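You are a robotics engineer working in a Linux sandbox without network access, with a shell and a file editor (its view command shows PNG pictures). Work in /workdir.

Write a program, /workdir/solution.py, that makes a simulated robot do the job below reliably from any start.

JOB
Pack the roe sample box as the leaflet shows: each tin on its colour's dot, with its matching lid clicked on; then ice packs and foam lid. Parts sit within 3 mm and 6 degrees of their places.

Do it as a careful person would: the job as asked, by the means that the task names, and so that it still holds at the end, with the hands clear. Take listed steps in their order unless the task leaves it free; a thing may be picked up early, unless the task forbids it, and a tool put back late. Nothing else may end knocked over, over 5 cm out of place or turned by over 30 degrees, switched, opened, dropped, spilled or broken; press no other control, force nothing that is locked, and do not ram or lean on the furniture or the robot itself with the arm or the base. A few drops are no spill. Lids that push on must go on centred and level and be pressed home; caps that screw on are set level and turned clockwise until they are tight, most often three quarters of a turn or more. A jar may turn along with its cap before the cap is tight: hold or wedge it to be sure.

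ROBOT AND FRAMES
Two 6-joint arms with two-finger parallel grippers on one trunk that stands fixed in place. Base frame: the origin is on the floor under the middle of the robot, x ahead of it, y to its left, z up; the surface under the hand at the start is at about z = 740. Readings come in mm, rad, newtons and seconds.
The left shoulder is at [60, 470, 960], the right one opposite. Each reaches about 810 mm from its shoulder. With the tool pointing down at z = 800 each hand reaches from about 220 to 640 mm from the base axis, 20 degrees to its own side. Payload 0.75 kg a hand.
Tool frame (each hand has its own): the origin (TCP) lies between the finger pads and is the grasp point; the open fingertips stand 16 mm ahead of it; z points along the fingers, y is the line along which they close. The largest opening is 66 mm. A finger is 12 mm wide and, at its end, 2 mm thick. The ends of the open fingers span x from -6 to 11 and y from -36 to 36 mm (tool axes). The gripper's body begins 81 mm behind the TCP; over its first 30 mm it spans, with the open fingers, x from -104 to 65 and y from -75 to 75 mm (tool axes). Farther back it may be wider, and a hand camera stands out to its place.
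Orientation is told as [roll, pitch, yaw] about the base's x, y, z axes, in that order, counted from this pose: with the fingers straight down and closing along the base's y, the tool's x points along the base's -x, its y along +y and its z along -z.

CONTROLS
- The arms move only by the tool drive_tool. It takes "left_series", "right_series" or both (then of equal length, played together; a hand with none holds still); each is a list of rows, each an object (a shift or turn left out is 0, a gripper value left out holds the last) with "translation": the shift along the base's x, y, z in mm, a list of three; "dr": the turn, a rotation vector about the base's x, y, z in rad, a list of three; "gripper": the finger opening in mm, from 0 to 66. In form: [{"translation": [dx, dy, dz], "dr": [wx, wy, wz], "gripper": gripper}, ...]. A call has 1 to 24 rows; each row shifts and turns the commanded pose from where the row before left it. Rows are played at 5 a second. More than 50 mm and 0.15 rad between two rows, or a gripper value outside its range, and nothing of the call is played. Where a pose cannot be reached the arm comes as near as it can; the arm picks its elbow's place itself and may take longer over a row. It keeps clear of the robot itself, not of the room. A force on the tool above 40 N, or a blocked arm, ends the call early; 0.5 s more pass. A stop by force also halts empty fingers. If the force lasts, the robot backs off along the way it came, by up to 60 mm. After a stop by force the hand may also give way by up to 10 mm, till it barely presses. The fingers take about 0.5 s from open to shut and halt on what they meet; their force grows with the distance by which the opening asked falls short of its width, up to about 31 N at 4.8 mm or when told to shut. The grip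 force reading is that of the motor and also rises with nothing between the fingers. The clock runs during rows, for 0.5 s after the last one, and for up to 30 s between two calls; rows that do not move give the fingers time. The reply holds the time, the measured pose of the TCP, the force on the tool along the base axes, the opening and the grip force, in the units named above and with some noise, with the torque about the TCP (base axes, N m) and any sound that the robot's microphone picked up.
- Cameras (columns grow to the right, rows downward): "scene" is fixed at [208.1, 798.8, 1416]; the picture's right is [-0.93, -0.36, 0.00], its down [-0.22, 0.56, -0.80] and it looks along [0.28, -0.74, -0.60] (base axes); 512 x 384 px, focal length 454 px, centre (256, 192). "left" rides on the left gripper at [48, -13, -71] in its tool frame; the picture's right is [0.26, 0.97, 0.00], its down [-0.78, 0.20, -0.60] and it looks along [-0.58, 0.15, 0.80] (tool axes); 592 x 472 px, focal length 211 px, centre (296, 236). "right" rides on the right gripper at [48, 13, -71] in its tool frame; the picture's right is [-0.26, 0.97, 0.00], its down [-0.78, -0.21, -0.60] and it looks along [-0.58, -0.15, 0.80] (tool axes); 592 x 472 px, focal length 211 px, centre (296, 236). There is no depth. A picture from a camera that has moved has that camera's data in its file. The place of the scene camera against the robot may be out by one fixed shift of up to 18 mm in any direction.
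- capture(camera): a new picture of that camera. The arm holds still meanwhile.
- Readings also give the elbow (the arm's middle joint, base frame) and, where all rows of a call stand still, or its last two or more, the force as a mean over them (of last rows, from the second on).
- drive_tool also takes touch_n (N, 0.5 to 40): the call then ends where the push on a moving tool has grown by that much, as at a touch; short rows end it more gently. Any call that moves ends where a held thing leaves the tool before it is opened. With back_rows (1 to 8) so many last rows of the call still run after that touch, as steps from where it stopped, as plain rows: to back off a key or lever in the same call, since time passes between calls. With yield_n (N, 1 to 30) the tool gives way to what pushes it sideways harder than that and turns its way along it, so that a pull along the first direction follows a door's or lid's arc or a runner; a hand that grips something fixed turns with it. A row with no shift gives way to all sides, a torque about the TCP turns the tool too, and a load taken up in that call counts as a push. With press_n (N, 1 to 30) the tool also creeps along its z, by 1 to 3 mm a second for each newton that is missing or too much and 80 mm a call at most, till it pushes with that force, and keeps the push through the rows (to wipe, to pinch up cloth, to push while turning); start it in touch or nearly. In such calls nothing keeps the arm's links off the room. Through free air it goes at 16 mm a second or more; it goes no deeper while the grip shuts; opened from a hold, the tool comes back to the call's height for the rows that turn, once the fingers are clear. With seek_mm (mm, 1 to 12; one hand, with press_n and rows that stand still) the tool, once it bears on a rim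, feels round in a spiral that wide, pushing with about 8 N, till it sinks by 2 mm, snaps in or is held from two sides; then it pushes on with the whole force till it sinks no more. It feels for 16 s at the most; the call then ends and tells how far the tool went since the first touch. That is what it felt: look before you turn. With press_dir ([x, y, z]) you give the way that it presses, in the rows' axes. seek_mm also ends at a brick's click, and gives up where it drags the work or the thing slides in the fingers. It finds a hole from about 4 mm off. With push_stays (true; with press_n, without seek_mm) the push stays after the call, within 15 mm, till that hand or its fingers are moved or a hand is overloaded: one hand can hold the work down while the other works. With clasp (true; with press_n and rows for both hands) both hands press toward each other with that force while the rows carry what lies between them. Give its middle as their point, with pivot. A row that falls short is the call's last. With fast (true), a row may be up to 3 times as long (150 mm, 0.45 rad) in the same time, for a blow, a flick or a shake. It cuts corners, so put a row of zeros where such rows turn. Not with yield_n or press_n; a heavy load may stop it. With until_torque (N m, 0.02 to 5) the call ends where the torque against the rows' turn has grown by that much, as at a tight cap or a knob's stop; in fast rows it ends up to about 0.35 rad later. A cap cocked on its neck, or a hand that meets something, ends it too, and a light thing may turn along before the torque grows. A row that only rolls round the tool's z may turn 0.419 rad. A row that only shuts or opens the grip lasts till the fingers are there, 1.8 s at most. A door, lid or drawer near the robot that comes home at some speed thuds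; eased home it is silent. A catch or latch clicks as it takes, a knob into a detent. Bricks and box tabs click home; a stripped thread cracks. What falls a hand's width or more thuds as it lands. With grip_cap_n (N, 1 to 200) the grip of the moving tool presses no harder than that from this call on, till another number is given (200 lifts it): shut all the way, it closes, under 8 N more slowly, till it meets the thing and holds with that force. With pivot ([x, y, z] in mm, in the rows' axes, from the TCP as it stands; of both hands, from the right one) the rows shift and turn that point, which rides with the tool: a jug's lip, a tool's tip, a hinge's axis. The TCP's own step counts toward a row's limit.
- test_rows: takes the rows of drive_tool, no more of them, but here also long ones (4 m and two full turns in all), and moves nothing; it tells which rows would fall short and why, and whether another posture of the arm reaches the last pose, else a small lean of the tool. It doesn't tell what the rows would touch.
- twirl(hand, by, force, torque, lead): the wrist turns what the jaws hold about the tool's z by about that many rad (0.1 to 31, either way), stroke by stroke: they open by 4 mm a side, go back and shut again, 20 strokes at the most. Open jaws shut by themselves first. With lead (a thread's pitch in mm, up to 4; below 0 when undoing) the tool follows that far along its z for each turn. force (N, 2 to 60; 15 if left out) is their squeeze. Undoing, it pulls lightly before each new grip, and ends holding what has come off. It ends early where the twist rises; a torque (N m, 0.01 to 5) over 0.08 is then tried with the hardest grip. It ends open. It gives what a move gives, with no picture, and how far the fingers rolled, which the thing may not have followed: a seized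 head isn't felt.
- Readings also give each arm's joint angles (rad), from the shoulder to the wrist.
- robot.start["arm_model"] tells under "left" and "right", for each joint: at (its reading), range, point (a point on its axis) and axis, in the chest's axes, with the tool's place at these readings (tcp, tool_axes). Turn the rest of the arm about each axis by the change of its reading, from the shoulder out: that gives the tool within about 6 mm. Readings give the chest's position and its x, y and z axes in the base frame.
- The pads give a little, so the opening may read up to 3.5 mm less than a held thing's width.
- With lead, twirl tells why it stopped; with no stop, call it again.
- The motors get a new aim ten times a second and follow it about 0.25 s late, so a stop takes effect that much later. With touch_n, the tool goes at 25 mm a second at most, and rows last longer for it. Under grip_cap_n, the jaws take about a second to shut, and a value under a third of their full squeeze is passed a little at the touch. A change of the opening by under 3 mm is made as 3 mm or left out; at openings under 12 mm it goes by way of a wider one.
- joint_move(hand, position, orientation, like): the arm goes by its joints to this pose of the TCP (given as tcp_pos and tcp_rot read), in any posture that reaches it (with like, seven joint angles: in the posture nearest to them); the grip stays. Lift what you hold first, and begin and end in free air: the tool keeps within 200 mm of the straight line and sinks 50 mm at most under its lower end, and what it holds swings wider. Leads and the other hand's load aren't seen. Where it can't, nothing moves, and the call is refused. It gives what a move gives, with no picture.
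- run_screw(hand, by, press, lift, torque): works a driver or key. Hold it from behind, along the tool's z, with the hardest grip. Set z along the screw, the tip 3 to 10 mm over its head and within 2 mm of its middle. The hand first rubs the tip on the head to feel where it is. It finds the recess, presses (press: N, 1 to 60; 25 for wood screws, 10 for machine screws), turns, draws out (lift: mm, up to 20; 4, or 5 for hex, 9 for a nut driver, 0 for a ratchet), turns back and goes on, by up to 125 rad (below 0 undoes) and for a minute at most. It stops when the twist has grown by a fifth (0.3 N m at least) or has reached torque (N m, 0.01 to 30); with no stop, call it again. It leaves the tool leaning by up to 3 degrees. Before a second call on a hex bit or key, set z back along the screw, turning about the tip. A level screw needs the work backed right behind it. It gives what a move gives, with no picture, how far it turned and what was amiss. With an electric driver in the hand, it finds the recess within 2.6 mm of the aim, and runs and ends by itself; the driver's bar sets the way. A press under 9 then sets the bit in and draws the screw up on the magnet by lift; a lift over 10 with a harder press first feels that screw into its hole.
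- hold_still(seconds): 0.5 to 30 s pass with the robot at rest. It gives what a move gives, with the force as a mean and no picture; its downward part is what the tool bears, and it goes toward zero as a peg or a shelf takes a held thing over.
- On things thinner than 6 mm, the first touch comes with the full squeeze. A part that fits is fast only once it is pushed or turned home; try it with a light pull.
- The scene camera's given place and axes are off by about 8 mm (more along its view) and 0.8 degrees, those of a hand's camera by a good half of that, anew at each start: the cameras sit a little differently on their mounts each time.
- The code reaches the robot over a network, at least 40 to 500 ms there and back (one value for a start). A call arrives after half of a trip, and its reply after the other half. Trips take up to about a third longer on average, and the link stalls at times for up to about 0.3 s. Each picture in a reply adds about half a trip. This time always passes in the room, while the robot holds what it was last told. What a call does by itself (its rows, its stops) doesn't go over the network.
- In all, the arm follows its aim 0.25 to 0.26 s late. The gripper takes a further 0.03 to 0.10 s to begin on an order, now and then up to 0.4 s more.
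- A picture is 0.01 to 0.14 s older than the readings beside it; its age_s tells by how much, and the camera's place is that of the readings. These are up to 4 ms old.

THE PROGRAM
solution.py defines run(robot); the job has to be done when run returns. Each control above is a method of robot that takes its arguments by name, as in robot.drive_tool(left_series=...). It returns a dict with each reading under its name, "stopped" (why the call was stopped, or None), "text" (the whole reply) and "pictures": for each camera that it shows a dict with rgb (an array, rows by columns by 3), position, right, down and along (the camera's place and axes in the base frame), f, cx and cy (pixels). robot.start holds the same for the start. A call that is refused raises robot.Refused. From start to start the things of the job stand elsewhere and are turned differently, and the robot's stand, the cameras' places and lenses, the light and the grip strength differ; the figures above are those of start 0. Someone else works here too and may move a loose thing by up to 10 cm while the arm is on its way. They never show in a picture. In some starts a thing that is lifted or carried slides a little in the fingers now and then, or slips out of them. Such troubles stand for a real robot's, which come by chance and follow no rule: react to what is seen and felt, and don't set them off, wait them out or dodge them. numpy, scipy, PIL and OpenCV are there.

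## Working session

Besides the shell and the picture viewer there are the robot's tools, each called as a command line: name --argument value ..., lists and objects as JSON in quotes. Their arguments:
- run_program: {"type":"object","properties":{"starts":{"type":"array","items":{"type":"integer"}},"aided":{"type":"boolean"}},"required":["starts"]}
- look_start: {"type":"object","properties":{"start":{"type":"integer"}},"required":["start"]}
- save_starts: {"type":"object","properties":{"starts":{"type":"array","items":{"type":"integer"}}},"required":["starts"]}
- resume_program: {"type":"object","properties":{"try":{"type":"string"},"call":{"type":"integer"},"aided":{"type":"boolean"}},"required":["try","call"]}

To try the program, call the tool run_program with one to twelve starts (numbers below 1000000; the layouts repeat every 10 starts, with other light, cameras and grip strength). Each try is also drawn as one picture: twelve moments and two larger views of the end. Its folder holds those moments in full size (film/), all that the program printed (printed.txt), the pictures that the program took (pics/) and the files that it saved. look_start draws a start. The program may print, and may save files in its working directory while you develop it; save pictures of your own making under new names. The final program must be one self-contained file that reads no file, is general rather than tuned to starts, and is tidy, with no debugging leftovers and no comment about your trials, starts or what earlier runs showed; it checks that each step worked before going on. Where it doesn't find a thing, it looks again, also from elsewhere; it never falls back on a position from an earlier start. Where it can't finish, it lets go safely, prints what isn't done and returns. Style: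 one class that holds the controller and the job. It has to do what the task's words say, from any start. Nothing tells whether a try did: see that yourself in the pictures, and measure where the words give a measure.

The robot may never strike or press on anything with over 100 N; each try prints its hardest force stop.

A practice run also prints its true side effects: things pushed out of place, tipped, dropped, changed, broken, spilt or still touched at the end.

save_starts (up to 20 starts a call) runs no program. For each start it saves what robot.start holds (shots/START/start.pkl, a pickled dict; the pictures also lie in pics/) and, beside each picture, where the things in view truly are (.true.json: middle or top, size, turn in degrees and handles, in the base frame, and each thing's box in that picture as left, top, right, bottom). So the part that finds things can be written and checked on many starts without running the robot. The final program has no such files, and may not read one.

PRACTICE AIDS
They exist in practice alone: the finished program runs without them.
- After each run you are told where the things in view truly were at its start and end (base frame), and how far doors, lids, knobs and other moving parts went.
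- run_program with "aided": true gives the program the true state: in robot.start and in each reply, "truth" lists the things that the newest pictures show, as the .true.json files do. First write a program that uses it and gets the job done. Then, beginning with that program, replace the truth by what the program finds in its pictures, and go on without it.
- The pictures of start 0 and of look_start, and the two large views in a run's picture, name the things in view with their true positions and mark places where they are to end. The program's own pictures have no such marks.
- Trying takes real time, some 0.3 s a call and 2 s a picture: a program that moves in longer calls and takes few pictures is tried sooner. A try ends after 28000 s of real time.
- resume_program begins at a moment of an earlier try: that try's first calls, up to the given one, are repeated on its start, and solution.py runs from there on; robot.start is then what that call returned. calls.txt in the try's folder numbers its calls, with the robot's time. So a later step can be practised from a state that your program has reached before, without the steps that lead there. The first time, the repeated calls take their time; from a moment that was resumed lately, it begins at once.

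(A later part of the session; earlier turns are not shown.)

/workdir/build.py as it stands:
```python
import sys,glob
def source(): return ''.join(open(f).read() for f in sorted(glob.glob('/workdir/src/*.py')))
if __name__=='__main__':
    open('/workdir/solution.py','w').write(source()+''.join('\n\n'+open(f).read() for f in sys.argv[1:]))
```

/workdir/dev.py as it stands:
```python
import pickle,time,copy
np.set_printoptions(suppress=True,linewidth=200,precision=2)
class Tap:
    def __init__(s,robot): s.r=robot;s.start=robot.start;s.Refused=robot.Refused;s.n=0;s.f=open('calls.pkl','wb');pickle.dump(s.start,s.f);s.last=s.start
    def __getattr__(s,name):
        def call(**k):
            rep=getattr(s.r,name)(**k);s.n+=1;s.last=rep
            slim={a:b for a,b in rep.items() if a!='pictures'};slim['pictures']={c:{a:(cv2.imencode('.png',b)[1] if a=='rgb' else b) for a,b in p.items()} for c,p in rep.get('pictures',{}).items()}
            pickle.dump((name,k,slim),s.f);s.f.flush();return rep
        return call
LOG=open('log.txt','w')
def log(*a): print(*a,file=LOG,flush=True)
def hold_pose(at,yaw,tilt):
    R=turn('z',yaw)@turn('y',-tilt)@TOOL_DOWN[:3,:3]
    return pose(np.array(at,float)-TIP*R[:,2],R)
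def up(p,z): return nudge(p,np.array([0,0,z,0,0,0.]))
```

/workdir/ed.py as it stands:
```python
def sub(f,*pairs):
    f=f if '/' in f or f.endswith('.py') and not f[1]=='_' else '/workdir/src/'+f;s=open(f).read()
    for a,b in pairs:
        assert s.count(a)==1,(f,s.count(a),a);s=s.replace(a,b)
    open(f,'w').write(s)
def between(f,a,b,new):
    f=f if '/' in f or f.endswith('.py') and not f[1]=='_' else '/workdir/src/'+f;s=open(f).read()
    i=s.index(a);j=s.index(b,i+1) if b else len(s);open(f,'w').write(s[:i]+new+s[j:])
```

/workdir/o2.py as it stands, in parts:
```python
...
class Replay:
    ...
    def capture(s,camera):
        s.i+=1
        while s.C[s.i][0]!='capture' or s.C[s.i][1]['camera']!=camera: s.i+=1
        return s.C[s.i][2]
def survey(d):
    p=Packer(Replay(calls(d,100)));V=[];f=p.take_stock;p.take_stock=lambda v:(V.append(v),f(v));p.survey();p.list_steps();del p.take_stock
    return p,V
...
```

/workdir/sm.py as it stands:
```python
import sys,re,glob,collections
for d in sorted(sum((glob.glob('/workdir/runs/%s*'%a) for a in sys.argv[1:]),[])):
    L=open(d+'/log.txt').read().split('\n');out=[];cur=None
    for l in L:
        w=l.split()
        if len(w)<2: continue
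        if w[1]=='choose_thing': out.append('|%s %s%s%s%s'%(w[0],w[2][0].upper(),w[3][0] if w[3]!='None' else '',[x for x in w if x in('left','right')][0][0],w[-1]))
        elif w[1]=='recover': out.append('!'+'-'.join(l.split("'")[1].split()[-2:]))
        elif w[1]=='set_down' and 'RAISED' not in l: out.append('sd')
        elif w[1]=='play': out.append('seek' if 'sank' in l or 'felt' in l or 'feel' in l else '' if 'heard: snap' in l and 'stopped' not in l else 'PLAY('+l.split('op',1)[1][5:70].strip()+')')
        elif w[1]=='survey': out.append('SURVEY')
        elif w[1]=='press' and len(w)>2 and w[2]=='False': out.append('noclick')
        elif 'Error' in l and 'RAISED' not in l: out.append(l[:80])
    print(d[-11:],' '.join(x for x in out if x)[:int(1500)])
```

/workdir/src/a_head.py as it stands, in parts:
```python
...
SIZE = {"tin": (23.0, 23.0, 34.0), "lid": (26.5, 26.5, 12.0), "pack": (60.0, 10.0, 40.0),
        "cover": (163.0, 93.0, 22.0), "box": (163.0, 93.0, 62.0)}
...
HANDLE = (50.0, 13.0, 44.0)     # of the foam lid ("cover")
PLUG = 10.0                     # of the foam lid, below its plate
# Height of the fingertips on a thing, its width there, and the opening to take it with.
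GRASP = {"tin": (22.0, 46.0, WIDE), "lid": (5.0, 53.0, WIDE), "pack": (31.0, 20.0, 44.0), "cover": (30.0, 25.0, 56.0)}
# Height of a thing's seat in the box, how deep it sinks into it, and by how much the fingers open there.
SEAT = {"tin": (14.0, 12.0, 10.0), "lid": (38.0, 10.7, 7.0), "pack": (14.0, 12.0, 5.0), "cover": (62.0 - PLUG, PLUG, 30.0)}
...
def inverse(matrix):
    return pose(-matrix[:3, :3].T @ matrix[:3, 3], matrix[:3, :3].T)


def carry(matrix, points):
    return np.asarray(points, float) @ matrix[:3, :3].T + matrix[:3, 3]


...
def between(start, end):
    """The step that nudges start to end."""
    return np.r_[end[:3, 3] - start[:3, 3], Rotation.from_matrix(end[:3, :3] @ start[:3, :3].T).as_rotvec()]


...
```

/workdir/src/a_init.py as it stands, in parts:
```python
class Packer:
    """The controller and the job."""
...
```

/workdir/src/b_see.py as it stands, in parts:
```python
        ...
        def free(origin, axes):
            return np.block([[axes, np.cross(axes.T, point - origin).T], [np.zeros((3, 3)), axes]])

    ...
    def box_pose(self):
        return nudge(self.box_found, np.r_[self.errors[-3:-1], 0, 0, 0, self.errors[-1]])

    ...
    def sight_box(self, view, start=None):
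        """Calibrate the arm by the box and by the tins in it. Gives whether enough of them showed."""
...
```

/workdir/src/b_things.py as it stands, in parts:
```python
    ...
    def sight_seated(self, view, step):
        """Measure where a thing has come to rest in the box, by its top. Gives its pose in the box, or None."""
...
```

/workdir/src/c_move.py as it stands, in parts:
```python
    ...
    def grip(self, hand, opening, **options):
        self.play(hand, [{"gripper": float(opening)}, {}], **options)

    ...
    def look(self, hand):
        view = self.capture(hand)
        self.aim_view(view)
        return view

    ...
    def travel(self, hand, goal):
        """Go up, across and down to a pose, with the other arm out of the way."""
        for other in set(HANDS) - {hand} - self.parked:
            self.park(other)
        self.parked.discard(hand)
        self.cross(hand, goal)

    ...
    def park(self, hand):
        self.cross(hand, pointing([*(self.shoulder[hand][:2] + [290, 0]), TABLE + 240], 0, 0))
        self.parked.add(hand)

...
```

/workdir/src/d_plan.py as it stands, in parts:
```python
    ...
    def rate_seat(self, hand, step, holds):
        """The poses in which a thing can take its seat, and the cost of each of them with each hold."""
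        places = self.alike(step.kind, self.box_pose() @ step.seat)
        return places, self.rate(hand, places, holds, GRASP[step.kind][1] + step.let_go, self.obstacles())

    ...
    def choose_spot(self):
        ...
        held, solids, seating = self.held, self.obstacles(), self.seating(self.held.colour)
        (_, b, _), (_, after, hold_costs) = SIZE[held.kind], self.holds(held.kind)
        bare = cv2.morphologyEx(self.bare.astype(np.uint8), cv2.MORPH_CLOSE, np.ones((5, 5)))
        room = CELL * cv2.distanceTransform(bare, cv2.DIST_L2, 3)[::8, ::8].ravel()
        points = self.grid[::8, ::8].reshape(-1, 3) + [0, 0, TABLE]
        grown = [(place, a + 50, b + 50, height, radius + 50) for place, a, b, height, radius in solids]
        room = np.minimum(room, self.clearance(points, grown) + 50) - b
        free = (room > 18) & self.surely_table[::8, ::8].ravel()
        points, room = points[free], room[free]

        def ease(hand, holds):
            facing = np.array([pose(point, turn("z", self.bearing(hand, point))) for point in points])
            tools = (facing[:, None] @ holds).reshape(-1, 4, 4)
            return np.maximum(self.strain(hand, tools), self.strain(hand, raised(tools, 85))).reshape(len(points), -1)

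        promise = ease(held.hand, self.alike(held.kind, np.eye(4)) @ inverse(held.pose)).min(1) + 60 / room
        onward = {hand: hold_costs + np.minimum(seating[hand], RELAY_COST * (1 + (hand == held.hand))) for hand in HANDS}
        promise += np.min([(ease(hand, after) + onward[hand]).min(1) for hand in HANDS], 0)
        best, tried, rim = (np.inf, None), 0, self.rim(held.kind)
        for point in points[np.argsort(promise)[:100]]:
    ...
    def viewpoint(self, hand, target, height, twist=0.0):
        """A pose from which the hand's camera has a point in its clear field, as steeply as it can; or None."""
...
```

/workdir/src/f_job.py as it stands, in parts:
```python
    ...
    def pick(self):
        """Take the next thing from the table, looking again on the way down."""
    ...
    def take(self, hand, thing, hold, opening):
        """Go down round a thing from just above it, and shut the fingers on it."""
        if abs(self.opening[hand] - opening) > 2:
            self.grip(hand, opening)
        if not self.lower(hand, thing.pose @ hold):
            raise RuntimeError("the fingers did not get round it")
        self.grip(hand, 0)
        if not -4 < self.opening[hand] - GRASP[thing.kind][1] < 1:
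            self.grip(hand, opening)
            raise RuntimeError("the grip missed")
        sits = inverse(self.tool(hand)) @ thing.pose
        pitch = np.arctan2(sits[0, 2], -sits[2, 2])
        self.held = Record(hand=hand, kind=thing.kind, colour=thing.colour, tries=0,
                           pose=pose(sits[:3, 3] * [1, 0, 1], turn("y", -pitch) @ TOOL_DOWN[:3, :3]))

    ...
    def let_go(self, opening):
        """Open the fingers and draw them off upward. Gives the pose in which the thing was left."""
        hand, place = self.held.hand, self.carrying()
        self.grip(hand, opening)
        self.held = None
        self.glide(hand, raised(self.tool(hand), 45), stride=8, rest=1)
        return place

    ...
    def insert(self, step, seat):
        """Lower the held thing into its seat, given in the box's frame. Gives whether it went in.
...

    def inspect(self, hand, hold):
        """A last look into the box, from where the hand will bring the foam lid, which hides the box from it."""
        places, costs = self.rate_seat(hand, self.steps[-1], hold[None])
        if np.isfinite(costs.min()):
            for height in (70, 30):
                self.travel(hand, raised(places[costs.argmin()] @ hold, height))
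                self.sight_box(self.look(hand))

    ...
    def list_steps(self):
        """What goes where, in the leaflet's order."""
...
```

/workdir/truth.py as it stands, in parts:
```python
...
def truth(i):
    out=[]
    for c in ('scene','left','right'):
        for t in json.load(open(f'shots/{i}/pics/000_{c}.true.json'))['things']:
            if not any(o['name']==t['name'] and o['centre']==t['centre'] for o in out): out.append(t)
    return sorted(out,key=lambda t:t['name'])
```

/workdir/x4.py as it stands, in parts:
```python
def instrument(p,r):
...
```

View /workdir/start0/pics/000_scene.png

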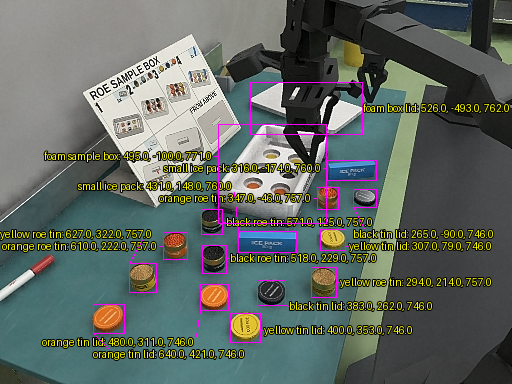

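```bash
cd /workdir && cat truth.py; python3 sm.py 015 016; python3 - <<'E'
from truth import truth
for n in range(10):
    T=truth(n)
    print(n,[ (t['name'].split()[-1][:4] if 'tin' not in t['name'] else t['name'][0]+t['name'].split()[-1][0], [round(x) for x in t['centre'][:2]], round(t['yaw'])) for t in T if 'pack' in t['name'] or 'box' in t['name']])
E
```

```text
import json,glob
def truth(i):
    out=[]
    for c in ('scene','left','right'):
        for t in json.load(open(f'shots/{i}/pics/000_{c}.true.json'))['things']:
            if not any(o['name']==t['name'] and o['centre']==t['centre'] for o in out): out.append(t)
    return sorted(out,key=lambda t:t['name'])
/015_start0 SURVEY |77 Tor15 |107 Tol35 |137 Tyr45 seek |171 Tyl20 sd |192 Tyr0 |221 Tbl15 sd |241 Tbr5 |271 Tbl25 sd |292 Tbr20 |323 Lyr20 |360 Lbr10 |397 Lol30 |434 Lol40 |471 Lbl50 sd |491 Lbr20 |522 Lyl15 sd |543 Lyr5 |582 Pr0 |614 Pl25 |644 Cr15 !been-seen SURVEY |727 Cr15 !been-seen SURVEY |809 Cr15 !been-seen SURVEY |891 Cr15 !been-seen SURVEY |973 Cr15 !been-seen SURVEY |1055 Cr15 !been-seen SURVEY |1137 Cr15 !been-seen SURVEY |1219 Cr15 !been-seen SURVEY |1301 Cr15 !been-seen SURVEY |1383 Cr15 !been-seen SURVEY |1465 Cr15 !been-seen SURVEY |1547 Cr15 !been-seen SURVEY |1629 Cr15 !been-seen SURVEY |1711 Cr15 !been-seen SURVEY |1793 Cr15 !been-seen SURVEY |1875 Cr15 !been-seen SURVEY |1957 Cr15 !been-seen SURVEY |2039 Cr15 !been-seen SURVEY |2121 Cr15 !been-seen SURVEY |2203 Cr15 !been-seen SURVEY |2285 Cr15 !been-seen SURVEY |2367 Cr15 !been-seen SURVEY |2449 Cr15 !been-seen SURVEY |2531 Cr15 !been-seen SURVEY |2613 Cr15 !been-seen SURVEY |2695 Cr15 !been-seen SURVEY |2777 Cr15 !been-seen SURVEY |2859 Cr15 !been-seen SURVEY |2941 Cr15 !been-seen SURVEY |3023 Cr15 !been-seen SURVEY |3105 Cr15 !been-seen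 SURVEY |3187 Cr15 !been-seen SURVEY |3269 Cr15 !been-seen SURVEY |3351 Cr15 !been-seen SURVEY |3433 Cr15 !been-seen SURVEY |3515 Cr15 !been-seen SURVEY |3597 Cr15 !been-seen SURVEY |3679 Cr15 !been-seen SURVEY |3761 Cr15 !been-seen SURVEY |3843 Cr15 !been-seen SURVEY |3925 Cr15 !been-seen
/015_start4 SURVEY |79 Tyr5 !been-seen |91 Tyr0 |121 Tor15 |150 Tbr25 |178 Tor25 |206 Tyl15 sd |227 Tyr0 |257 Tbl25 sd |275 Tbr0 |306 Lbr0 |343 Lyr10 |379 Lor0 |408 Lyr30 |438 Lbr45 !sit-well |499 Lol15 sd |520 Lor5 |559 Pr0 |589 Pr5 |619 Cr5 !been-seen SURVEY |700 Cr5 !grip-missed |719 Cr5 !grip-missed |739 Cr5 !grip-missed |758 Cr5 !grip-missed |777 Cr5 !grip-missed |797 Cr5 !grip-missed |816 Cr5 !grip-missed |836 Cr5 !grip-missed |855 Cr5 !grip-missed |874 Cr5 !grip-missed |893 Cr5 !grip-missed |912 Cr5 !grip-missed |931 Cr5 !grip-missed |951 Cr5 !grip-missed |970 Cr5 !grip-missed |989 Cr5 !grip-missed |1008 Cr5 !grip-missed |1027 Cr5 !grip-missed |1046 Cr5 !grip-missed |1066 Cr5 !grip-missed |1086 Cr5 !grip-missed |1107 Cr5 !grip-missed |1127 Cr5 !grip-missed |1146 Cr5 !grip-missed |1165 Cr5 !grip-missed |1185 Cr5 !grip-missed |1204 Cr5 !grip-missed |1223 Cr5 !grip-missed |1242 Cr5 !grip-missed |1262 Cr5 !grip-missed |1281 Cr5 !grip-missed |1301 Cr5 !grip-missed |1321 Cr5 !grip-missed |1341 Cr5 !grip-missed |1360 Cr5 !grip-missed |1379 Cr5 !grip-missed |1399 Cr5 !grip-missed |1418 Cr5 !grip-missed |1438 Cr5 !grip-missed |1458 Cr5 !grip-missed
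/015_start7 SURVEY |77 Tol20 |106 Tol30 seek |136 Tbl40 |164 Tbl50 |192 Tyl20 sd |213 Tyr10 |242 Tyl15 sd |262 Tyr15 |292 Lol20 |329 Lol30 |364 Lbl40 |400 Lbl35 |436 Lyl15 sd |457 Lyr10 |495 Lyl15 sd |516 Lyr15 |554 Pr5 |585 Pl20 |618 Cr35 !been-seen SURVEY |702 Cr35 !been-seen SURVEY |785 Cr35 !been-seen SURVEY |867 Cr35 !been-seen SURVEY |950 Cr35 !been-seen SURVEY |1033 Cr35 !been-seen SURVEY |1116 Cr35 !been-seen SURVEY |1199 Cr35 !been-seen SURVEY |1281 Cr35 !been-seen SURVEY |1364 Cr35 !been-seen SURVEY |1447 Cr35 !been-seen SURVEY |1530 Cr35 !been-seen SURVEY |1612 Cr35 !been-seen SURVEY |1695 Cr35 !been-seen SURVEY |1778 Cr35 !been-seen SURVEY |1861 Cr35 !been-seen SURVEY |1943 Cr35 !been-seen SURVEY |2026 Cr35 !been-seen SURVEY |2109 Cr35 !been-seen SURVEY |2192 Cr35 !been-seen SURVEY |2275 Cr35 !been-seen SURVEY |2358 Cr35 !been-seen SURVEY |2441 Cr35 !been-seen SURVEY |2523 Cr35 !been-seen SURVEY |2606 Cr35 !been-seen SURVEY |2689 Cr35 !been-seen SURVEY |2772 Cr35 !been-seen SURVEY |2855 Cr35 !been-seen SURVEY |2938 Cr35 !been-seen SURVEY |3021 Cr35 !been-seen SURVEY |3104 Cr35 !been-seen SURVEY |3187 Cr35 !been-seen SURVEY |3270 Cr35 !been-seen SURVEY |3353 Cr35 !been-seen SURVEY |3436 Cr35 !been-seen SURVEY |3519 Cr35 !been-seen SURVEY |3602 Cr35 !been-seen SURVEY |3684 Cr35 !been-seen SURVEY |3767 Cr35 !been-seen SURVEY |3849 Cr35 !been-seen SURVEY |3932 Cr35 !been-seen SURVEY |4015 Cr35 !been-seen
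/016_start1 SURVEY |77 Tyr0 |107 Tbr30 !been-seen |120 Tbr50 seek |153 Tol45 sd |174 Tor10 |205 Tol45 seek |238 Tyl15 sd |258 Tyr5 |287 Tbl30 sd |307 Tbr0 |338 Lbr20 |375 Lol40 |414 Lbr45 |455 Lol30 PLAY(topped in row 2 (left hand): the force on the tool passed its lim) noclick |499 Lyl20 sd |520 Lyr5 |559 Lyl15 sd |581 Lyr5 noclick |623 Pr0 |652 Pr25 !sit-well sd |703 Pr25 |733 Cr10
/016_start2 SURVEY |77 Tol20 |106 Tol35 seek |137 Tbl45 |166 Tyl15 sd |185 Tyr15 |215 Tyl15 sd |236 Tyr30 seek |268 Tbl15 sd |288 Tbr20 |318 Lol25 |357 Lbr40 |394 Lol40 |431 Lbl30 |467 Lyl15 sd |488 Lyr15 noclick |530 Lyl15 sd |552 Lyr25 |589 Pr15 |618 Pl30 sd |641 Pl25 |671 Cr40 !sit-well !round-it SURVEY SURVEY     raise LookupError("none was found within reach") LookupError: none was found within reach
/016_start3 SURVEY |78 Tol10 !been-seen |89 Tol10 seek |119 Tol25 |149 Tbl20 |177 Tyr35 |208 Tbl35 seek |240 Tyl25 seek |272 Lol10 |309 Lbl15 |347 Lol20 |384 Lbl30 PLAY(topped in row 2 (left hand): the force on the tool passed its lim) noclick |426 Lyl45 |462 Lyl30 |502 Pr10 SURVEY SURVEY     raise LookupError("none was found within reach") LookupError: none was found within reach
/016_start5 SURVEY |77 Tol20 sd |96 Tor15 !been-seen |108 Tor15 |137 Tyl20 sd |157 Tyr10 |187 Tyl15 sd |205 Tyr15 |235 Tol20 sd |255 Tor30 |285 Tbl30 sd |305 Tbr10 seek |336 Tbl35 sd |354 Tbr20 |384 Lbr15 |420 Lor40 |456 Lor40 |492 Lyl15 sd |515 Lyr10 |552 Lbl15 sd |573 Lbr25 |612 Lyl15 sd |634 Lyr15 |671 Pr0 |701 Pr25 |733 Cr20 !the-fingers !the-fingers !the-fingers sd ValueError: matmul: Input operand 1 has a mismatch in its core dimension 0, with
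/016_start6 SURVEY |77 Tol20 |106 Tol40 |135 Tbl45 |166 Tyl20 sd |187 Tyl20 sd |207 Tyl20 sd |226 Tyl20 sd |246 Tyl20 sd |265 Tyl20 sd |284 Tyl20 sd |303 Tyl20 sd |321 Tyl20 sd |340 Tyl20 sd     raise LookupError("it failed too often") LookupError: it failed too often
/016_start9 SURVEY |78 Tor35 |109 Tyl15 sd |130 Tyr25 |162 Tol25 sd |184 Tor25 seek |217 Tbl25 sd |237 Tbr30 |267 Tbl30 sd |287 Tbr25 |317 Tyl45 sd |338 Tyr0 |369 Lor20 |406 Lbr25 |443 Lyl20 sd |464 Lyr5 noclick |508 Lbl15 sd |529 Lbr10 |566 Lol15 sd |588 Lor30 PLAY(topped in row 2 (right hand): the force on the tool passed its li) noclick |631 Lyl15 sd |652 Lyr15 |689 Pr5 |718 Pr25 |748 Cr20 !the-fingers !the-fingers
0 [('lid', [526, -493], -19), ('box', [495, -100], -90), ('pack', [431, 148], -162), ('pack', [316, -174], -153)]
1 [('lid', [447, -585], 19), ('box', [495, -150], -90), ('pack', [323, -147], -169), ('pack', [317, -228], -26)]
2 [('lid', [482, -496], -146), ('box', [545, -50], -90), ('pack', [308, -111], -74), ('pack', [401, -167], 112)]
3 [('lid', [458, -408], -131), ('box', [495, 0], -90), ('pack', [275, -104], 105), ('pack', [623, 6], -85)]
4 [('lid', [386, -681], -80), ('box', [495, -300], -90), ('pack', [337, -241], -93), ('pack', [324, -401], 39)]
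5 [('lid', [510, -538], 159), ('box', [545, -150], -90), ('pack', [318, -94], -83), ('pack', [397, -162], 93)]
6 [('lid', [536, -350], 5), ('box', [545, -50], -90), ('pack', [376, -35], 170), ('pack', [378, -162], -107)]
7 [('lid', [449, -442], 123), ('box', [495, -50], -90), ('pack', [319, 120], 176), ('pack', [320, -68], 79)]
8 [('lid', [526, -467], -84), ('box', [495, -100], -90), ('pack', [274, -95], 88), ('pack', [367, -79], 93)]
9 [('lid', [527, -529], 162), ('box', [545, -150], -90), ('pack', [361, -97], -166), ('pack', [365, -285], -159)]
```

```bash
cd /workdir && cat > /tmp/e.py <<'E'
from ed import *
sub('a_head.py',('PLUG = 10.0 ','PLUG = 7.0  '),
 ('# Height of a thing\'s seat','SQUEEZE = {"tin": 200, "lid": 200, "pack": 200, "cover": 9}   # limit of the grip in N; foam squashes\n# Height of a thing\'s seat'))
sub('f_job.py',('''        self.grip(hand, 0)
        if not -4''','''        self.grip(hand, 0, grip_cap_n=SQUEEZE[thing.kind])
        if not -4'''),
('''        places, costs = self.rate_seat(hand, self.steps[-1], hold[None])
        if np.isfinite(costs.min()):
''','''        places, costs = self.rate_seat(hand, self.steps[-1], hold[None])
        if np.isfinite(costs.min()):
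            self.overlook(hand)
'''),
('''    def inspect(self''','''    def overlook(self, hand):
        """A picture of the whole box from above."""
        tool = self.viewpoint(hand, carry(self.box_pose(), [0, 0, SIZE["box"][2]]), 230)
        self.travel(hand, tool)
        view = self.look(hand)
        self.sight_box(view)
        return view

    def inspect(self'''))
sub('d_plan.py',("        points, room = points[free], room[free]\n","        points, room = points[free], room[free]\n        if not free.any():\n            return None\n"))
E
python3 /tmp/e.py 2>&1 || PYTHONPATH=/workdir python3 /tmp/e.py
cat > x5.py <<'E'
def run(robot):
    import traceback
    r=Tap(robot);p=Packer(r);instrument(p,r)
    try:
        p.survey();p.list_steps();p.steps=p.steps[-1:];step=p.steps[0]
        p.pick();h=p.held.hand
        log(r.n,'grip',r.last[h+'_grip_force'],p.opening[h])
        f=p.sight_held
        def sh(v):
            keep=p.held.pose;f(v);log(r.n,'  heldfit',(between(keep,p.held.pose)*[1,1,1,57,57,57]).round(1),p.opening[h],r.last[h+'_grip_force']);p.held.pose=keep;return True
        p.sight_held=sh
        places,costs=p.rate_seat(h,step,inverse(p.held.pose)[None])
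        seat=inverse(p.box_pose())@places[costs.argmin()]
        ok=p.insert(step,seat)
        p.let_go(55);step.found=step.seat
        v=p.look(h);p.sight_seated(v,step)
        v=p.overlook(h);p.sight_seated(v,step)
        p.park(h);robot.capture(camera='scene')
    except Exception as e: log(traceback.format_exc());print(r.n,repr(e))
    save_state(p)
E
cat >> dev.py <<'E'
def save_state(p):
    import types
    pickle.dump({k:v for k,v in vars(p).items() if k not in('robot','reply') and not isinstance(v,types.FunctionType)},open('state.pkl','wb'))
E
python3 build.py dev.py x5.py && python3 -c "import solution" && rm -f log.txt
```

```text
(no output)
```

run_program --starts '[1,2,5,9]' --aided true

```text
start 1: the program crashed; ended at 0 s after 0 calls; force stops 0; side effects: none; picture: runs/017_start1/film.png
truly, at the start (base frame, mm): orange roe tin middle [572.0, 336.0, 757.0], turned 36.0 degrees; orange roe tin middle [504.0, 60.0, 757.0], turned 20.0 degrees; black roe tin middle [404.0, 102.0, 757.0], turned 63.0 degrees; black roe tin middle [649.0, 134.0, 757.0], turned 110.0 degrees; yellow roe tin middle [462.0, 242.0, 757.0], turned 40.0 degrees; yellow roe tin middle [296.0, -46.0, 757.0], turned -145.0 degrees; small ice pack middle [323.0, -147.0, 760.0], turned -169.0 degrees; small ice pack middle [317.0, -228.0, 760.0], turned -26.0 degrees; foam box lid middle [447.0, -585.0, 762.0], turned 19.0 degrees; orange tin lid middle [274.0, 302.0, 746.0], turned 173.0 degrees; orange tin lid middle [727.0, 253.0, 746.0], turned -35.0 degrees; black tin lid middle [312.0, 210.0, 746.0], turned 11.0 degrees; black tin lid middle [301.0, 88.0, 746.0], turned -60.0 degrees; yellow tin lid middle [477.0, 371.0, 746.0], turned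 169.0 degrees; yellow tin lid middle [546.0, 170.0, 746.0], turned 146.0 degrees; foam sample box middle [495.0, -150.0, 771.0], turned -90.0 degrees
truly, at the end (base frame, mm): orange roe tin middle [572.0, 336.0, 757.0], turned 36.0 degrees; orange roe tin middle [504.0, 60.0, 757.0], turned 20.0 degrees; black roe tin middle [404.0, 102.0, 757.0], turned 63.0 degrees; black roe tin middle [649.0, 134.0, 757.0], turned 110.0 degrees; yellow roe tin middle [462.0, 242.0, 757.0], turned 40.0 degrees; yellow roe tin middle [296.0, -46.0, 757.0], turned -145.0 degrees; small ice pack middle [323.0, -147.0, 760.0], turned -169.0 degrees; small ice pack middle [317.0, -228.0, 760.0], turned -26.0 degrees; foam box lid middle [447.0, -585.0, 762.0], turned 19.0 degrees; orange tin lid middle [274.0, 302.0, 746.0], turned 173.0 degrees; orange tin lid middle [727.0, 253.0, 746.0], turned -35.0 degrees; black tin lid middle [312.0, 210.0, 746.0], turned 11.0 degrees; black tin lid middle [301.0, 88.0, 746.0], turned -60.0 degrees; yellow tin lid middle [477.0, 371.0, 746.0], turned 169.0 degrees; yellow tin lid middle [546.0, 170.0, 746.0], turned 146.0 degrees; foam sample box middle [495.0, -150.0, 771.0], turned -90.0 degrees
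Traceback (most recent call last):
  File "solution.py", line 1377, in run
    r=Tap(robot);p=Packer(r);instrument(p,r)
                             ^^^^^^^^^^
NameError: name 'instrument' is not defined

start 2: the program crashed; ended at 0 s after 0 calls; force stops 0; side effects: none; picture: runs/017_start2/film.png
truly, at the start (base frame, mm): orange roe tin middle [620.0, 255.0, 757.0], turned -94.0 degrees; orange roe tin middle [541.0, 172.0, 757.0], turned -134.0 degrees; black roe tin middle [466.0, 371.0, 757.0], turned -11.0 degrees; black roe tin middle [698.0, 242.0, 757.0], turned 52.0 degrees; yellow roe tin middle [534.0, 282.0, 757.0], turned 138.0 degrees; yellow roe tin middle [447.0, 177.0, 757.0], turned 24.0 degrees; small ice pack middle [308.0, -111.0, 760.0], turned -74.0 degrees; small ice pack middle [401.0, -167.0, 760.0], turned 112.0 degrees; foam box lid middle [482.0, -496.0, 762.0], turned -146.0 degrees; orange tin lid middle [364.0, 310.0, 746.0], turned -122.0 degrees; orange tin lid middle [383.0, 23.0, 746.0], turned -105.0 degrees; black tin lid middle [639.0, 405.0, 746.0], turned -14.0 degrees; black tin lid middle [330.0, 143.0, 746.0], turned 87.0 degrees; yellow tin lid middle [447.0, 465.0, 746.0], turned -172.0 degrees; yellow tin lid middle [448.0, 265.0, 746.0], turned -86.0 degrees; foam sample box middle [545.0, -50.0, 771.0], turned -90.0 degrees
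truly, at the end (base frame, mm): orange roe tin middle [620.0, 255.0, 757.0], turned -94.0 degrees; orange roe tin middle [541.0, 172.0, 757.0], turned -134.0 degrees; black roe tin middle [466.0, 371.0, 757.0], turned -11.0 degrees; black roe tin middle [698.0, 242.0, 757.0], turned 52.0 degrees; yellow roe tin middle [534.0, 282.0, 757.0], turned 138.0 degrees; yellow roe tin middle [447.0, 177.0, 757.0], turned 24.0 degrees; small ice pack middle [308.0, -111.0, 760.0], turned -74.0 degrees; small ice pack middle [401.0, -167.0, 760.0], turned 112.0 degrees; foam box lid middle [482.0, -496.0, 762.0], turned -146.0 degrees; orange tin lid middle [364.0, 310.0, 746.0], turned -122.0 degrees; orange tin lid middle [383.0, 23.0, 746.0], turned -105.0 degrees; black tin lid middle [639.0, 405.0, 746.0], turned -14.0 degrees; black tin lid middle [330.0, 143.0, 746.0], turned 87.0 degrees; yellow tin lid middle [447.0, 465.0, 746.0], turned -172.0 degrees; yellow tin lid middle [448.0, 265.0, 746.0], turned -86.0 degrees; foam sample box middle [545.0, -50.0, 771.0], turned -90.0 degrees
Traceback (most recent call last):
  File "solution.py", line 1377, in run
    r=Tap(robot);p=Packer(r);instrument(p,r)
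                             ^^^^^^^^^^
NameError: name 'instrument' is not defined

start 5: the program crashed; ended at 0 s after 0 calls; force stops 0; side effects: none; picture: runs/017_start5/film.png
truly, at the start (base frame, mm): orange roe tin middle [554.0, 190.0, 757.0], turned -128.0 degrees; orange roe tin middle [552.0, 105.0, 757.0], turned 6.0 degrees; black roe tin middle [715.0, 213.0, 757.0], turned 118.0 degrees; black roe tin middle [633.0, 108.0, 757.0], turned -57.0 degrees; yellow roe tin middle [638.0, 297.0, 757.0], turned -99.0 degrees; yellow roe tin middle [553.0, 304.0, 757.0], turned -24.0 degrees; small ice pack middle [318.0, -94.0, 760.0], turned -83.0 degrees; small ice pack middle [397.0, -162.0, 760.0], turned 93.0 degrees; foam box lid middle [510.0, -538.0, 762.0], turned 159.0 degrees; orange tin lid middle [338.0, 179.0, 746.0], turned 107.0 degrees; orange tin lid middle [458.0, 73.0, 746.0], turned -51.0 degrees; black tin lid middle [446.0, 325.0, 746.0], turned 176.0 degrees; black tin lid middle [333.0, 31.0, 746.0], turned -32.0 degrees; yellow tin lid middle [355.0, 309.0, 746.0], turned -107.0 degrees; yellow tin lid middle [443.0, 161.0, 746.0], turned -14.0 degrees; foam sample box middle [545.0, -150.0, 771.0], turned -90.0 degrees
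truly, at the end (base frame, mm): orange roe tin middle [554.0, 190.0, 757.0], turned -128.0 degrees; orange roe tin middle [552.0, 105.0, 757.0], turned 6.0 degrees; black roe tin middle [715.0, 213.0, 757.0], turned 118.0 degrees; black roe tin middle [633.0, 108.0, 757.0], turned -57.0 degrees; yellow roe tin middle [638.0, 297.0, 757.0], turned -99.0 degrees; yellow roe tin middle [553.0, 304.0, 757.0], turned -24.0 degrees; small ice pack middle [318.0, -94.0, 760.0], turned -83.0 degrees; small ice pack middle [397.0, -162.0, 760.0], turned 93.0 degrees; foam box lid middle [510.0, -538.0, 762.0], turned 159.0 degrees; orange tin lid middle [338.0, 179.0, 746.0], turned 107.0 degrees; orange tin lid middle [458.0, 73.0, 746.0], turned -51.0 degrees; black tin lid middle [446.0, 325.0, 746.0], turned 176.0 degrees; black tin lid middle [333.0, 31.0, 746.0], turned -32.0 degrees; yellow tin lid middle [355.0, 309.0, 746.0], turned -107.0 degrees; yellow tin lid middle [443.0, 161.0, 746.0], turned -14.0 degrees; foam sample box middle [545.0, -150.0, 771.0], turned -90.0 degrees
Traceback (most recent call last):
  File "solution.py", line 1377, in run
    r=Tap(robot);p=Packer(r);instrument(p,r)
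                             ^^^^^^^^^^
NameError: name 'instrument' is not defined

start 9: the program crashed; ended at 0 s after 0 calls; force stops 0; side effects: none; picture: runs/017_start9/film.png
truly, at the start (base frame, mm): orange roe tin middle [435.0, 111.0, 757.0], turned -158.0 degrees; orange roe tin middle [637.0, 232.0, 757.0], turned -116.0 degrees; black roe tin middle [699.0, 350.0, 757.0], turned -59.0 degrees; black roe tin middle [603.0, 98.0, 757.0], turned 178.0 degrees; yellow roe tin middle [423.0, 319.0, 757.0], turned 157.0 degrees; yellow roe tin middle [675.0, 75.0, 757.0], turned -161.0 degrees; small ice pack middle [361.0, -97.0, 760.0], turned -166.0 degrees; small ice pack middle [365.0, -285.0, 760.0], turned -159.0 degrees; foam box lid middle [527.0, -529.0, 762.0], turned 162.0 degrees; orange tin lid middle [354.0, 3.0, 746.0], turned -60.0 degrees; orange tin lid middle [361.0, 200.0, 746.0], turned 10.0 degrees; black tin lid middle [457.0, 230.0, 746.0], turned -132.0 degrees; black tin lid middle [341.0, 84.0, 746.0], turned -5.0 degrees; yellow tin lid middle [338.0, 348.0, 746.0], turned -58.0 degrees; yellow tin lid middle [521.0, 85.0, 746.0], turned 0.0 degrees; foam sample box middle [545.0, -150.0, 771.0], turned -90.0 degrees
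truly, at the end (base frame, mm): orange roe tin middle [435.0, 111.0, 757.0], turned -158.0 degrees; orange roe tin middle [637.0, 232.0, 757.0], turned -116.0 degrees; black roe tin middle [699.0, 350.0, 757.0], turned -59.0 degrees; black roe tin middle [603.0, 98.0, 757.0], turned 178.0 degrees; yellow roe tin middle [423.0, 319.0, 757.0], turned 157.0 degrees; yellow roe tin middle [675.0, 75.0, 757.0], turned -161.0 degrees; small ice pack middle [361.0, -97.0, 760.0], turned -166.0 degrees; small ice pack middle [365.0, -285.0, 760.0], turned -159.0 degrees; foam box lid middle [527.0, -529.0, 762.0], turned 162.0 degrees; orange tin lid middle [354.0, 3.0, 746.0], turned -60.0 degrees; orange tin lid middle [361.0, 200.0, 746.0], turned 10.0 degrees; black tin lid middle [457.0, 230.0, 746.0], turned -132.0 degrees; black tin lid middle [341.0, 84.0, 746.0], turned -5.0 degrees; yellow tin lid middle [338.0, 348.0, 746.0], turned -58.0 degrees; yellow tin lid middle [521.0, 85.0, 746.0], turned 0.0 degrees; foam sample box middle [545.0, -150.0, 771.0], turned -90.0 degrees
Traceback (most recent call last):
  File "solution.py", line 1377, in run
    r=Tap(robot);p=Packer(r);instrument(p,r)
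                             ^^^^^^^^^^
NameError: name 'instrument' is not defined
```

```bash
cd /workdir && python3 - <<'E'
s=open('x4.py').read();i=s.index('def run(robot)')
open('dev.py','a').write(s[:i]);open('x4.py','w').write(s[i:])
E
head -3 x4.py; grep -c "def instrument" dev.py; python3 build.py dev.py x5.py && python3 -c "import solution; solution.instrument" && rm -f log.txt; rm -rf runs/017*; python3 -m pyflakes solution.py 2>&1 | head
```

```text
def run(robot):
    import traceback
    r=Tap(robot);p=Packer(r);instrument(p,r)
1
python3.13: No module named pyflakes
```

run_program --starts '[1,2,5,9]' --aided true

```text
start 1: the program ran to its end; ended at 180 s after 98 calls; force stops 0; side effects: rb cover is still touched; picture: runs/018_start1/film.png
truly, at the start (base frame, mm): orange roe tin middle [572.0, 336.0, 757.0], turned 36.0 degrees; orange roe tin middle [504.0, 60.0, 757.0], turned 20.0 degrees; black roe tin middle [404.0, 102.0, 757.0], turned 63.0 degrees; black roe tin middle [649.0, 134.0, 757.0], turned 110.0 degrees; yellow roe tin middle [462.0, 242.0, 757.0], turned 40.0 degrees; yellow roe tin middle [296.0, -46.0, 757.0], turned -145.0 degrees; small ice pack middle [323.0, -147.0, 760.0], turned -169.0 degrees; small ice pack middle [317.0, -228.0, 760.0], turned -26.0 degrees; foam box lid middle [447.0, -585.0, 762.0], turned 19.0 degrees; orange tin lid middle [274.0, 302.0, 746.0], turned 173.0 degrees; orange tin lid middle [727.0, 253.0, 746.0], turned -35.0 degrees; black tin lid middle [312.0, 210.0, 746.0], turned 11.0 degrees; black tin lid middle [301.0, 88.0, 746.0], turned -60.0 degrees; yellow tin lid middle [477.0, 371.0, 746.0], turned 169.0 degrees; yellow tin lid middle [546.0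, 170.0, 746.0], turned 146.0 degrees; foam sample box middle [495.0, -150.0, 771.0], turned -90.0 degrees
truly, at the end (base frame, mm): orange roe tin middle [572.0, 336.0, 757.0], turned 36.0 degrees; black roe tin middle [404.0, 102.0, 757.0], turned 63.0 degrees; yellow roe tin middle [462.0, 242.0, 757.0], turned 40.0 degrees; yellow roe tin middle [296.0, -46.0, 757.0], turned -145.0 degrees; small ice pack middle [323.0, -147.0, 760.0], turned -169.0 degrees; small ice pack middle [317.0, -228.0, 760.0], turned -26.0 degrees; foam box lid middle [485.0, -140.0, 871.0], turned 90.0 degrees; black tin lid middle [312.0, 210.0, 746.0], turned 11.0 degrees; black tin lid middle [301.0, 88.0, 746.0], turned -60.0 degrees; yellow tin lid middle [477.0, 371.0, 746.0], turned 169.0 degrees; foam sample box middle [495.0, -150.0, 771.0], turned -90.0 degrees; leaflet middle [772.0, -207.0, 873.0], turned -82.0 degrees
98 KeyError('right_grip_force')

start 2: the program ran to its end; ended at 192 s after 100 calls; force stops 0; side effects: rb cover is still touched; picture: runs/018_start2/film.png
truly, at the start (base frame, mm): orange roe tin middle [620.0, 255.0, 757.0], turned -94.0 degrees; orange roe tin middle [541.0, 172.0, 757.0], turned -134.0 degrees; black roe tin middle [466.0, 371.0, 757.0], turned -11.0 degrees; black roe tin middle [698.0, 242.0, 757.0], turned 52.0 degrees; yellow roe tin middle [534.0, 282.0, 757.0], turned 138.0 degrees; yellow roe tin middle [447.0, 177.0, 757.0], turned 24.0 degrees; small ice pack middle [308.0, -111.0, 760.0], turned -74.0 degrees; small ice pack middle [401.0, -167.0, 760.0], turned 112.0 degrees; foam box lid middle [482.0, -496.0, 762.0], turned -146.0 degrees; orange tin lid middle [364.0, 310.0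, 746.0], turned -122.0 degrees; orange tin lid middle [383.0, 23.0, 746.0], turned -105.0 degrees; black tin lid middle [639.0, 405.0, 746.0], turned -14.0 degrees; black tin lid middle [330.0, 143.0, 746.0], turned 87.0 degrees; yellow tin lid middle [447.0, 465.0, 746.0], turned -172.0 degrees; yellow tin lid middle [448.0, 265.0, 746.0], turned -86.0 degrees; foam sample box middle [545.0, -50.0, 771.0], turned -90.0 degrees
truly, at the end (base frame, mm): orange roe tin middle [620.0, 255.0, 757.0], turned -94.0 degrees; black roe tin middle [466.0, 371.0, 757.0], turned -11.0 degrees; black roe tin middle [698.0, 242.0, 757.0], turned 52.0 degrees; yellow roe tin middle [534.0, 282.0, 757.0], turned 138.0 degrees; yellow roe tin middle [447.0, 177.0, 757.0], turned 24.0 degrees; small ice pack middle [308.0, -111.0, 760.0], turned -74.0 degrees; small ice pack middle [401.0, -167.0, 760.0], turned 112.0 degrees; foam box lid middle [537.0, -41.0, 869.0], turned 90.0 degrees; orange tin lid middle [364.0, 310.0, 746.0], turned -122.0 degrees; orange tin lid middle [383.0, 23.0, 746.0], turned -105.0 degrees; black tin lid middle [639.0, 405.0, 746.0], turned -14.0 degrees; black tin lid middle [330.0, 143.0, 746.0], turned 87.0 degrees; yellow tin lid middle [447.0, 465.0, 746.0], turned -172.0 degrees; yellow tin lid middle [448.0, 265.0, 746.0], turned -86.0 degrees; foam sample box middle [545.0, -50.0, 771.0], turned -90.0 degrees; leaflet middle [832.0, -100.0, 873.0], turned -100.0 degrees
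100 KeyError('right_grip_force')

start 5: the program ran to its end; ended at 184 s after 99 calls; force stops 0; side effects: rb cover is still touched; picture: runs/018_start5/film.png
truly, at the start (base frame, mm): orange roe tin middle [554.0, 190.0, 757.0], turned -128.0 degrees; orange roe tin middle [552.0, 105.0, 757.0], turned 6.0 degrees; black roe tin middle [715.0, 213.0, 757.0], turned 118.0 degrees; black roe tin middle [633.0, 108.0, 757.0], turned -57.0 degrees; yellow roe tin middle [638.0, 297.0, 757.0], turned -99.0 degrees; yellow roe tin middle [553.0, 304.0, 757.0], turned -24.0 degrees; small ice pack middle [318.0, -94.0, 760.0], turned -83.0 degrees; small ice pack middle [397.0, -162.0, 760.0], turned 93.0 degrees; foam box lid middle [510.0, -538.0, 762.0], turned 159.0 degrees; orange tin lid middle [338.0, 179.0, 746.0], turned 107.0 degrees; orange tin lid middle [458.0, 73.0, 746.0], turned -51.0 degrees; black tin lid middle [446.0, 325.0, 746.0], turned 176.0 degrees; black tin lid middle [333.0, 31.0, 746.0], turned -32.0 degrees; yellow tin lid middle [355.0, 309.0, 746.0], turned -107.0 degrees; yellow tin lid middle [443.0, 161.0, 746.0], turned -14.0 degrees; foam sample box middle [545.0, -150.0, 771.0], turned -90.0 degrees
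truly, at the end (base frame, mm): orange roe tin middle [554.0, 190.0, 757.0], turned -128.0 degrees; orange roe tin middle [552.0, 105.0, 757.0], turned 6.0 degrees; black roe tin middle [715.0, 213.0, 757.0], turned 118.0 degrees; black roe tin middle [633.0, 108.0, 757.0], turned -57.0 degrees; yellow roe tin middle [638.0, 297.0, 757.0], turned -99.0 degrees; yellow roe tin middle [553.0, 304.0, 757.0], turned -24.0 degrees; small ice pack middle [318.0, -94.0, 760.0], turned -83.0 degrees; small ice pack middle [397.0, -162.0, 760.0], turned 93.0 degrees; foam box lid middle [537.0, -141.0, 873.0], turned -90.0 degrees; orange tin lid middle [338.0, 179.0, 746.0], turned 107.0 degrees; orange tin lid middle [458.0, 73.0, 746.0], turned -51.0 degrees; black tin lid middle [446.0, 325.0, 746.0], turned 176.0 degrees; black tin lid middle [333.0, 31.0, 746.0], turned -32.0 degrees; yellow tin lid middle [355.0, 309.0, 746.0], turned -107.0 degrees; yellow tin lid middle [443.0, 161.0, 746.0], turned -14.0 degrees; foam sample box middle [545.0, -150.0, 771.0], turned -90.0 degrees
99 KeyError('right_grip_force')

start 9: the program ran to its end; ended at 190 s after 99 calls; force stops 0; side effects: rb cover is still touched; picture: runs/018_start9/film.png
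truly, at the start (base frame, mm): orange roe tin middle [435.0, 111.0, 757.0], turned -158.0 degrees; orange roe tin middle [637.0, 232.0, 757.0], turned -116.0 degrees; black roe tin middle [699.0, 350.0, 757.0], turned -59.0 degrees; black roe tin middle [603.0, 98.0, 757.0], turned 178.0 degrees; yellow roe tin middle [423.0, 319.0, 757.0], turned 157.0 degrees; yellow roe tin middle [675.0, 75.0, 757.0], turned -161.0 degrees; small ice pack middle [361.0, -97.0, 760.0], turned -166.0 degrees; small ice pack middle [365.0, -285.0, 760.0], turned -159.0 degrees; foam box lid middle [527.0, -529.0, 762.0], turned 162.0 degrees; orange tin lid middle [354.0, 3.0, 746.0], turned -60.0 degrees; orange tin lid middle [361.0, 200.0, 746.0], turned 10.0 degrees; black tin lid middle [457.0, 230.0, 746.0], turned -132.0 degrees; black tin lid middle [341.0, 84.0, 746.0], turned -5.0 degrees; yellow tin lid middle [338.0, 348.0, 746.0], turned -58.0 degrees; yellow tin lid middle [521.0, 85.0, 746.0], turned 0.0 degrees; foam sample box middle [545.0, -150.0, 771.0], turned -90.0 degrees
truly, at the end (base frame, mm): orange roe tin middle [435.0, 111.0, 757.0], turned -158.0 degrees; orange roe tin middle [637.0, 232.0, 757.0], turned -116.0 degrees; small ice pack middle [361.0, -97.0, 760.0], turned -166.0 degrees; small ice pack middle [365.0, -285.0, 760.0], turned -159.0 degrees; foam box lid middle [540.0, -134.0, 872.0], turned -90.0 degrees; orange tin lid middle [354.0, 3.0, 746.0], turned -60.0 degrees; orange tin lid middle [361.0, 200.0, 746.0], turned 10.0 degrees; black tin lid middle [457.0, 230.0, 746.0], turned -132.0 degrees; black tin lid middle [341.0, 84.0, 746.0], turned -5.0 degrees; foam sample box middle [545.0, -150.0, 771.0], turned -90.0 degrees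; leaflet middle [830.0, -203.0, 873.0], turned -91.0 degrees
99 KeyError('right_grip_force')
```

```bash
cd /workdir && sed -i "s/,p.opening\[h\],r.last\[h+'_grip_force'\])/,p.opening[h],p.reply[h+'_grip_force'])/" x5.py && grep -n grip_force x5.py && python3 build.py dev.py x5.py && tail -22 runs/018_start5/log.txt; grep grip runs/018*/log.txt | grep -v Key | head; rm -rf runs/018*
```

```text
7:        log(r.n,'grip',r.last[h+'_grip_force'],p.opening[h])
10:            keep=p.held.pose;f(v);log(r.n,'  heldfit',(between(keep,p.held.pose)*[1,1,1,57,57,57]).round(1),p.opening[h],p.reply[h+'_grip_force']);p.held.pose=keep;return True
97 insert cover [0. 0.] right
99 insert RAISED KeyError('right_grip_force')
Traceback (most recent call last):
  File "solution.py", line 1440, in run
    ok=p.insert(step,seat)
  File "solution.py", line 1379, in g
    try: o=f(*a,**k)
           ~^^^^^^^^
  File "solution.py", line 1217, in insert
    self.align()
    ~~~~~~~~~~^^
  File "solution.py", line 1379, in g
    try: o=f(*a,**k)
           ~^^^^^^^^
  File "solution.py", line 1197, in align
    if not self.sight_held(view):
           ~~~~~~~~~~~~~~~^^^^^^
  File "solution.py", line 1436, in sh
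    keep=p.held.pose;f(v);log(r.n,'  heldfit',(between(keep,p.held.pose)*[1,1,1,57,57,57]).round(1),p.opening[h],r.last[h+'_grip_force']);p.held.pose=keep;return True
                                                                                                                 ~~~~~~^^^^^^^^^^^^^^^^^
KeyError: 'right_grip_force'

runs/018_start1/log.txt:96 grip 6.6 25.2
runs/018_start1/log.txt:    keep=p.held.pose;f(v);log(r.n,'  heldfit',(between(keep,p.held.pose)*[1,1,1,57,57,57]).round(1),p.opening[h],r.last[h+'_grip_force']);p.held.pose=keep;return True
runs/018_start2/log.txt:97 grip 6.4 25.2
runs/018_start2/log.txt:    keep=p.held.pose;f(v);log(r.n,'  heldfit',(between(keep,p.held.pose)*[1,1,1,57,57,57]).round(1),p.opening[h],r.last[h+'_grip_force']);p.held.pose=keep;return True
runs/018_start5/log.txt:97 grip 5.8 25.2
runs/018_start5/log.txt:    keep=p.held.pose;f(v);log(r.n,'  heldfit',(between(keep,p.held.pose)*[1,1,1,57,57,57]).round(1),p.opening[h],r.last[h+'_grip_force']);p.held.pose=keep;return True
runs/018_start9/log.txt:97 grip 6.8 25.2
runs/018_start9/log.txt:    keep=p.held.pose;f(v);log(r.n,'  heldfit',(between(keep,p.held.pose)*[1,1,1,57,57,57]).round(1),p.opening[h],r.last[h+'_grip_force']);p.held.pose=keep;return True
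```

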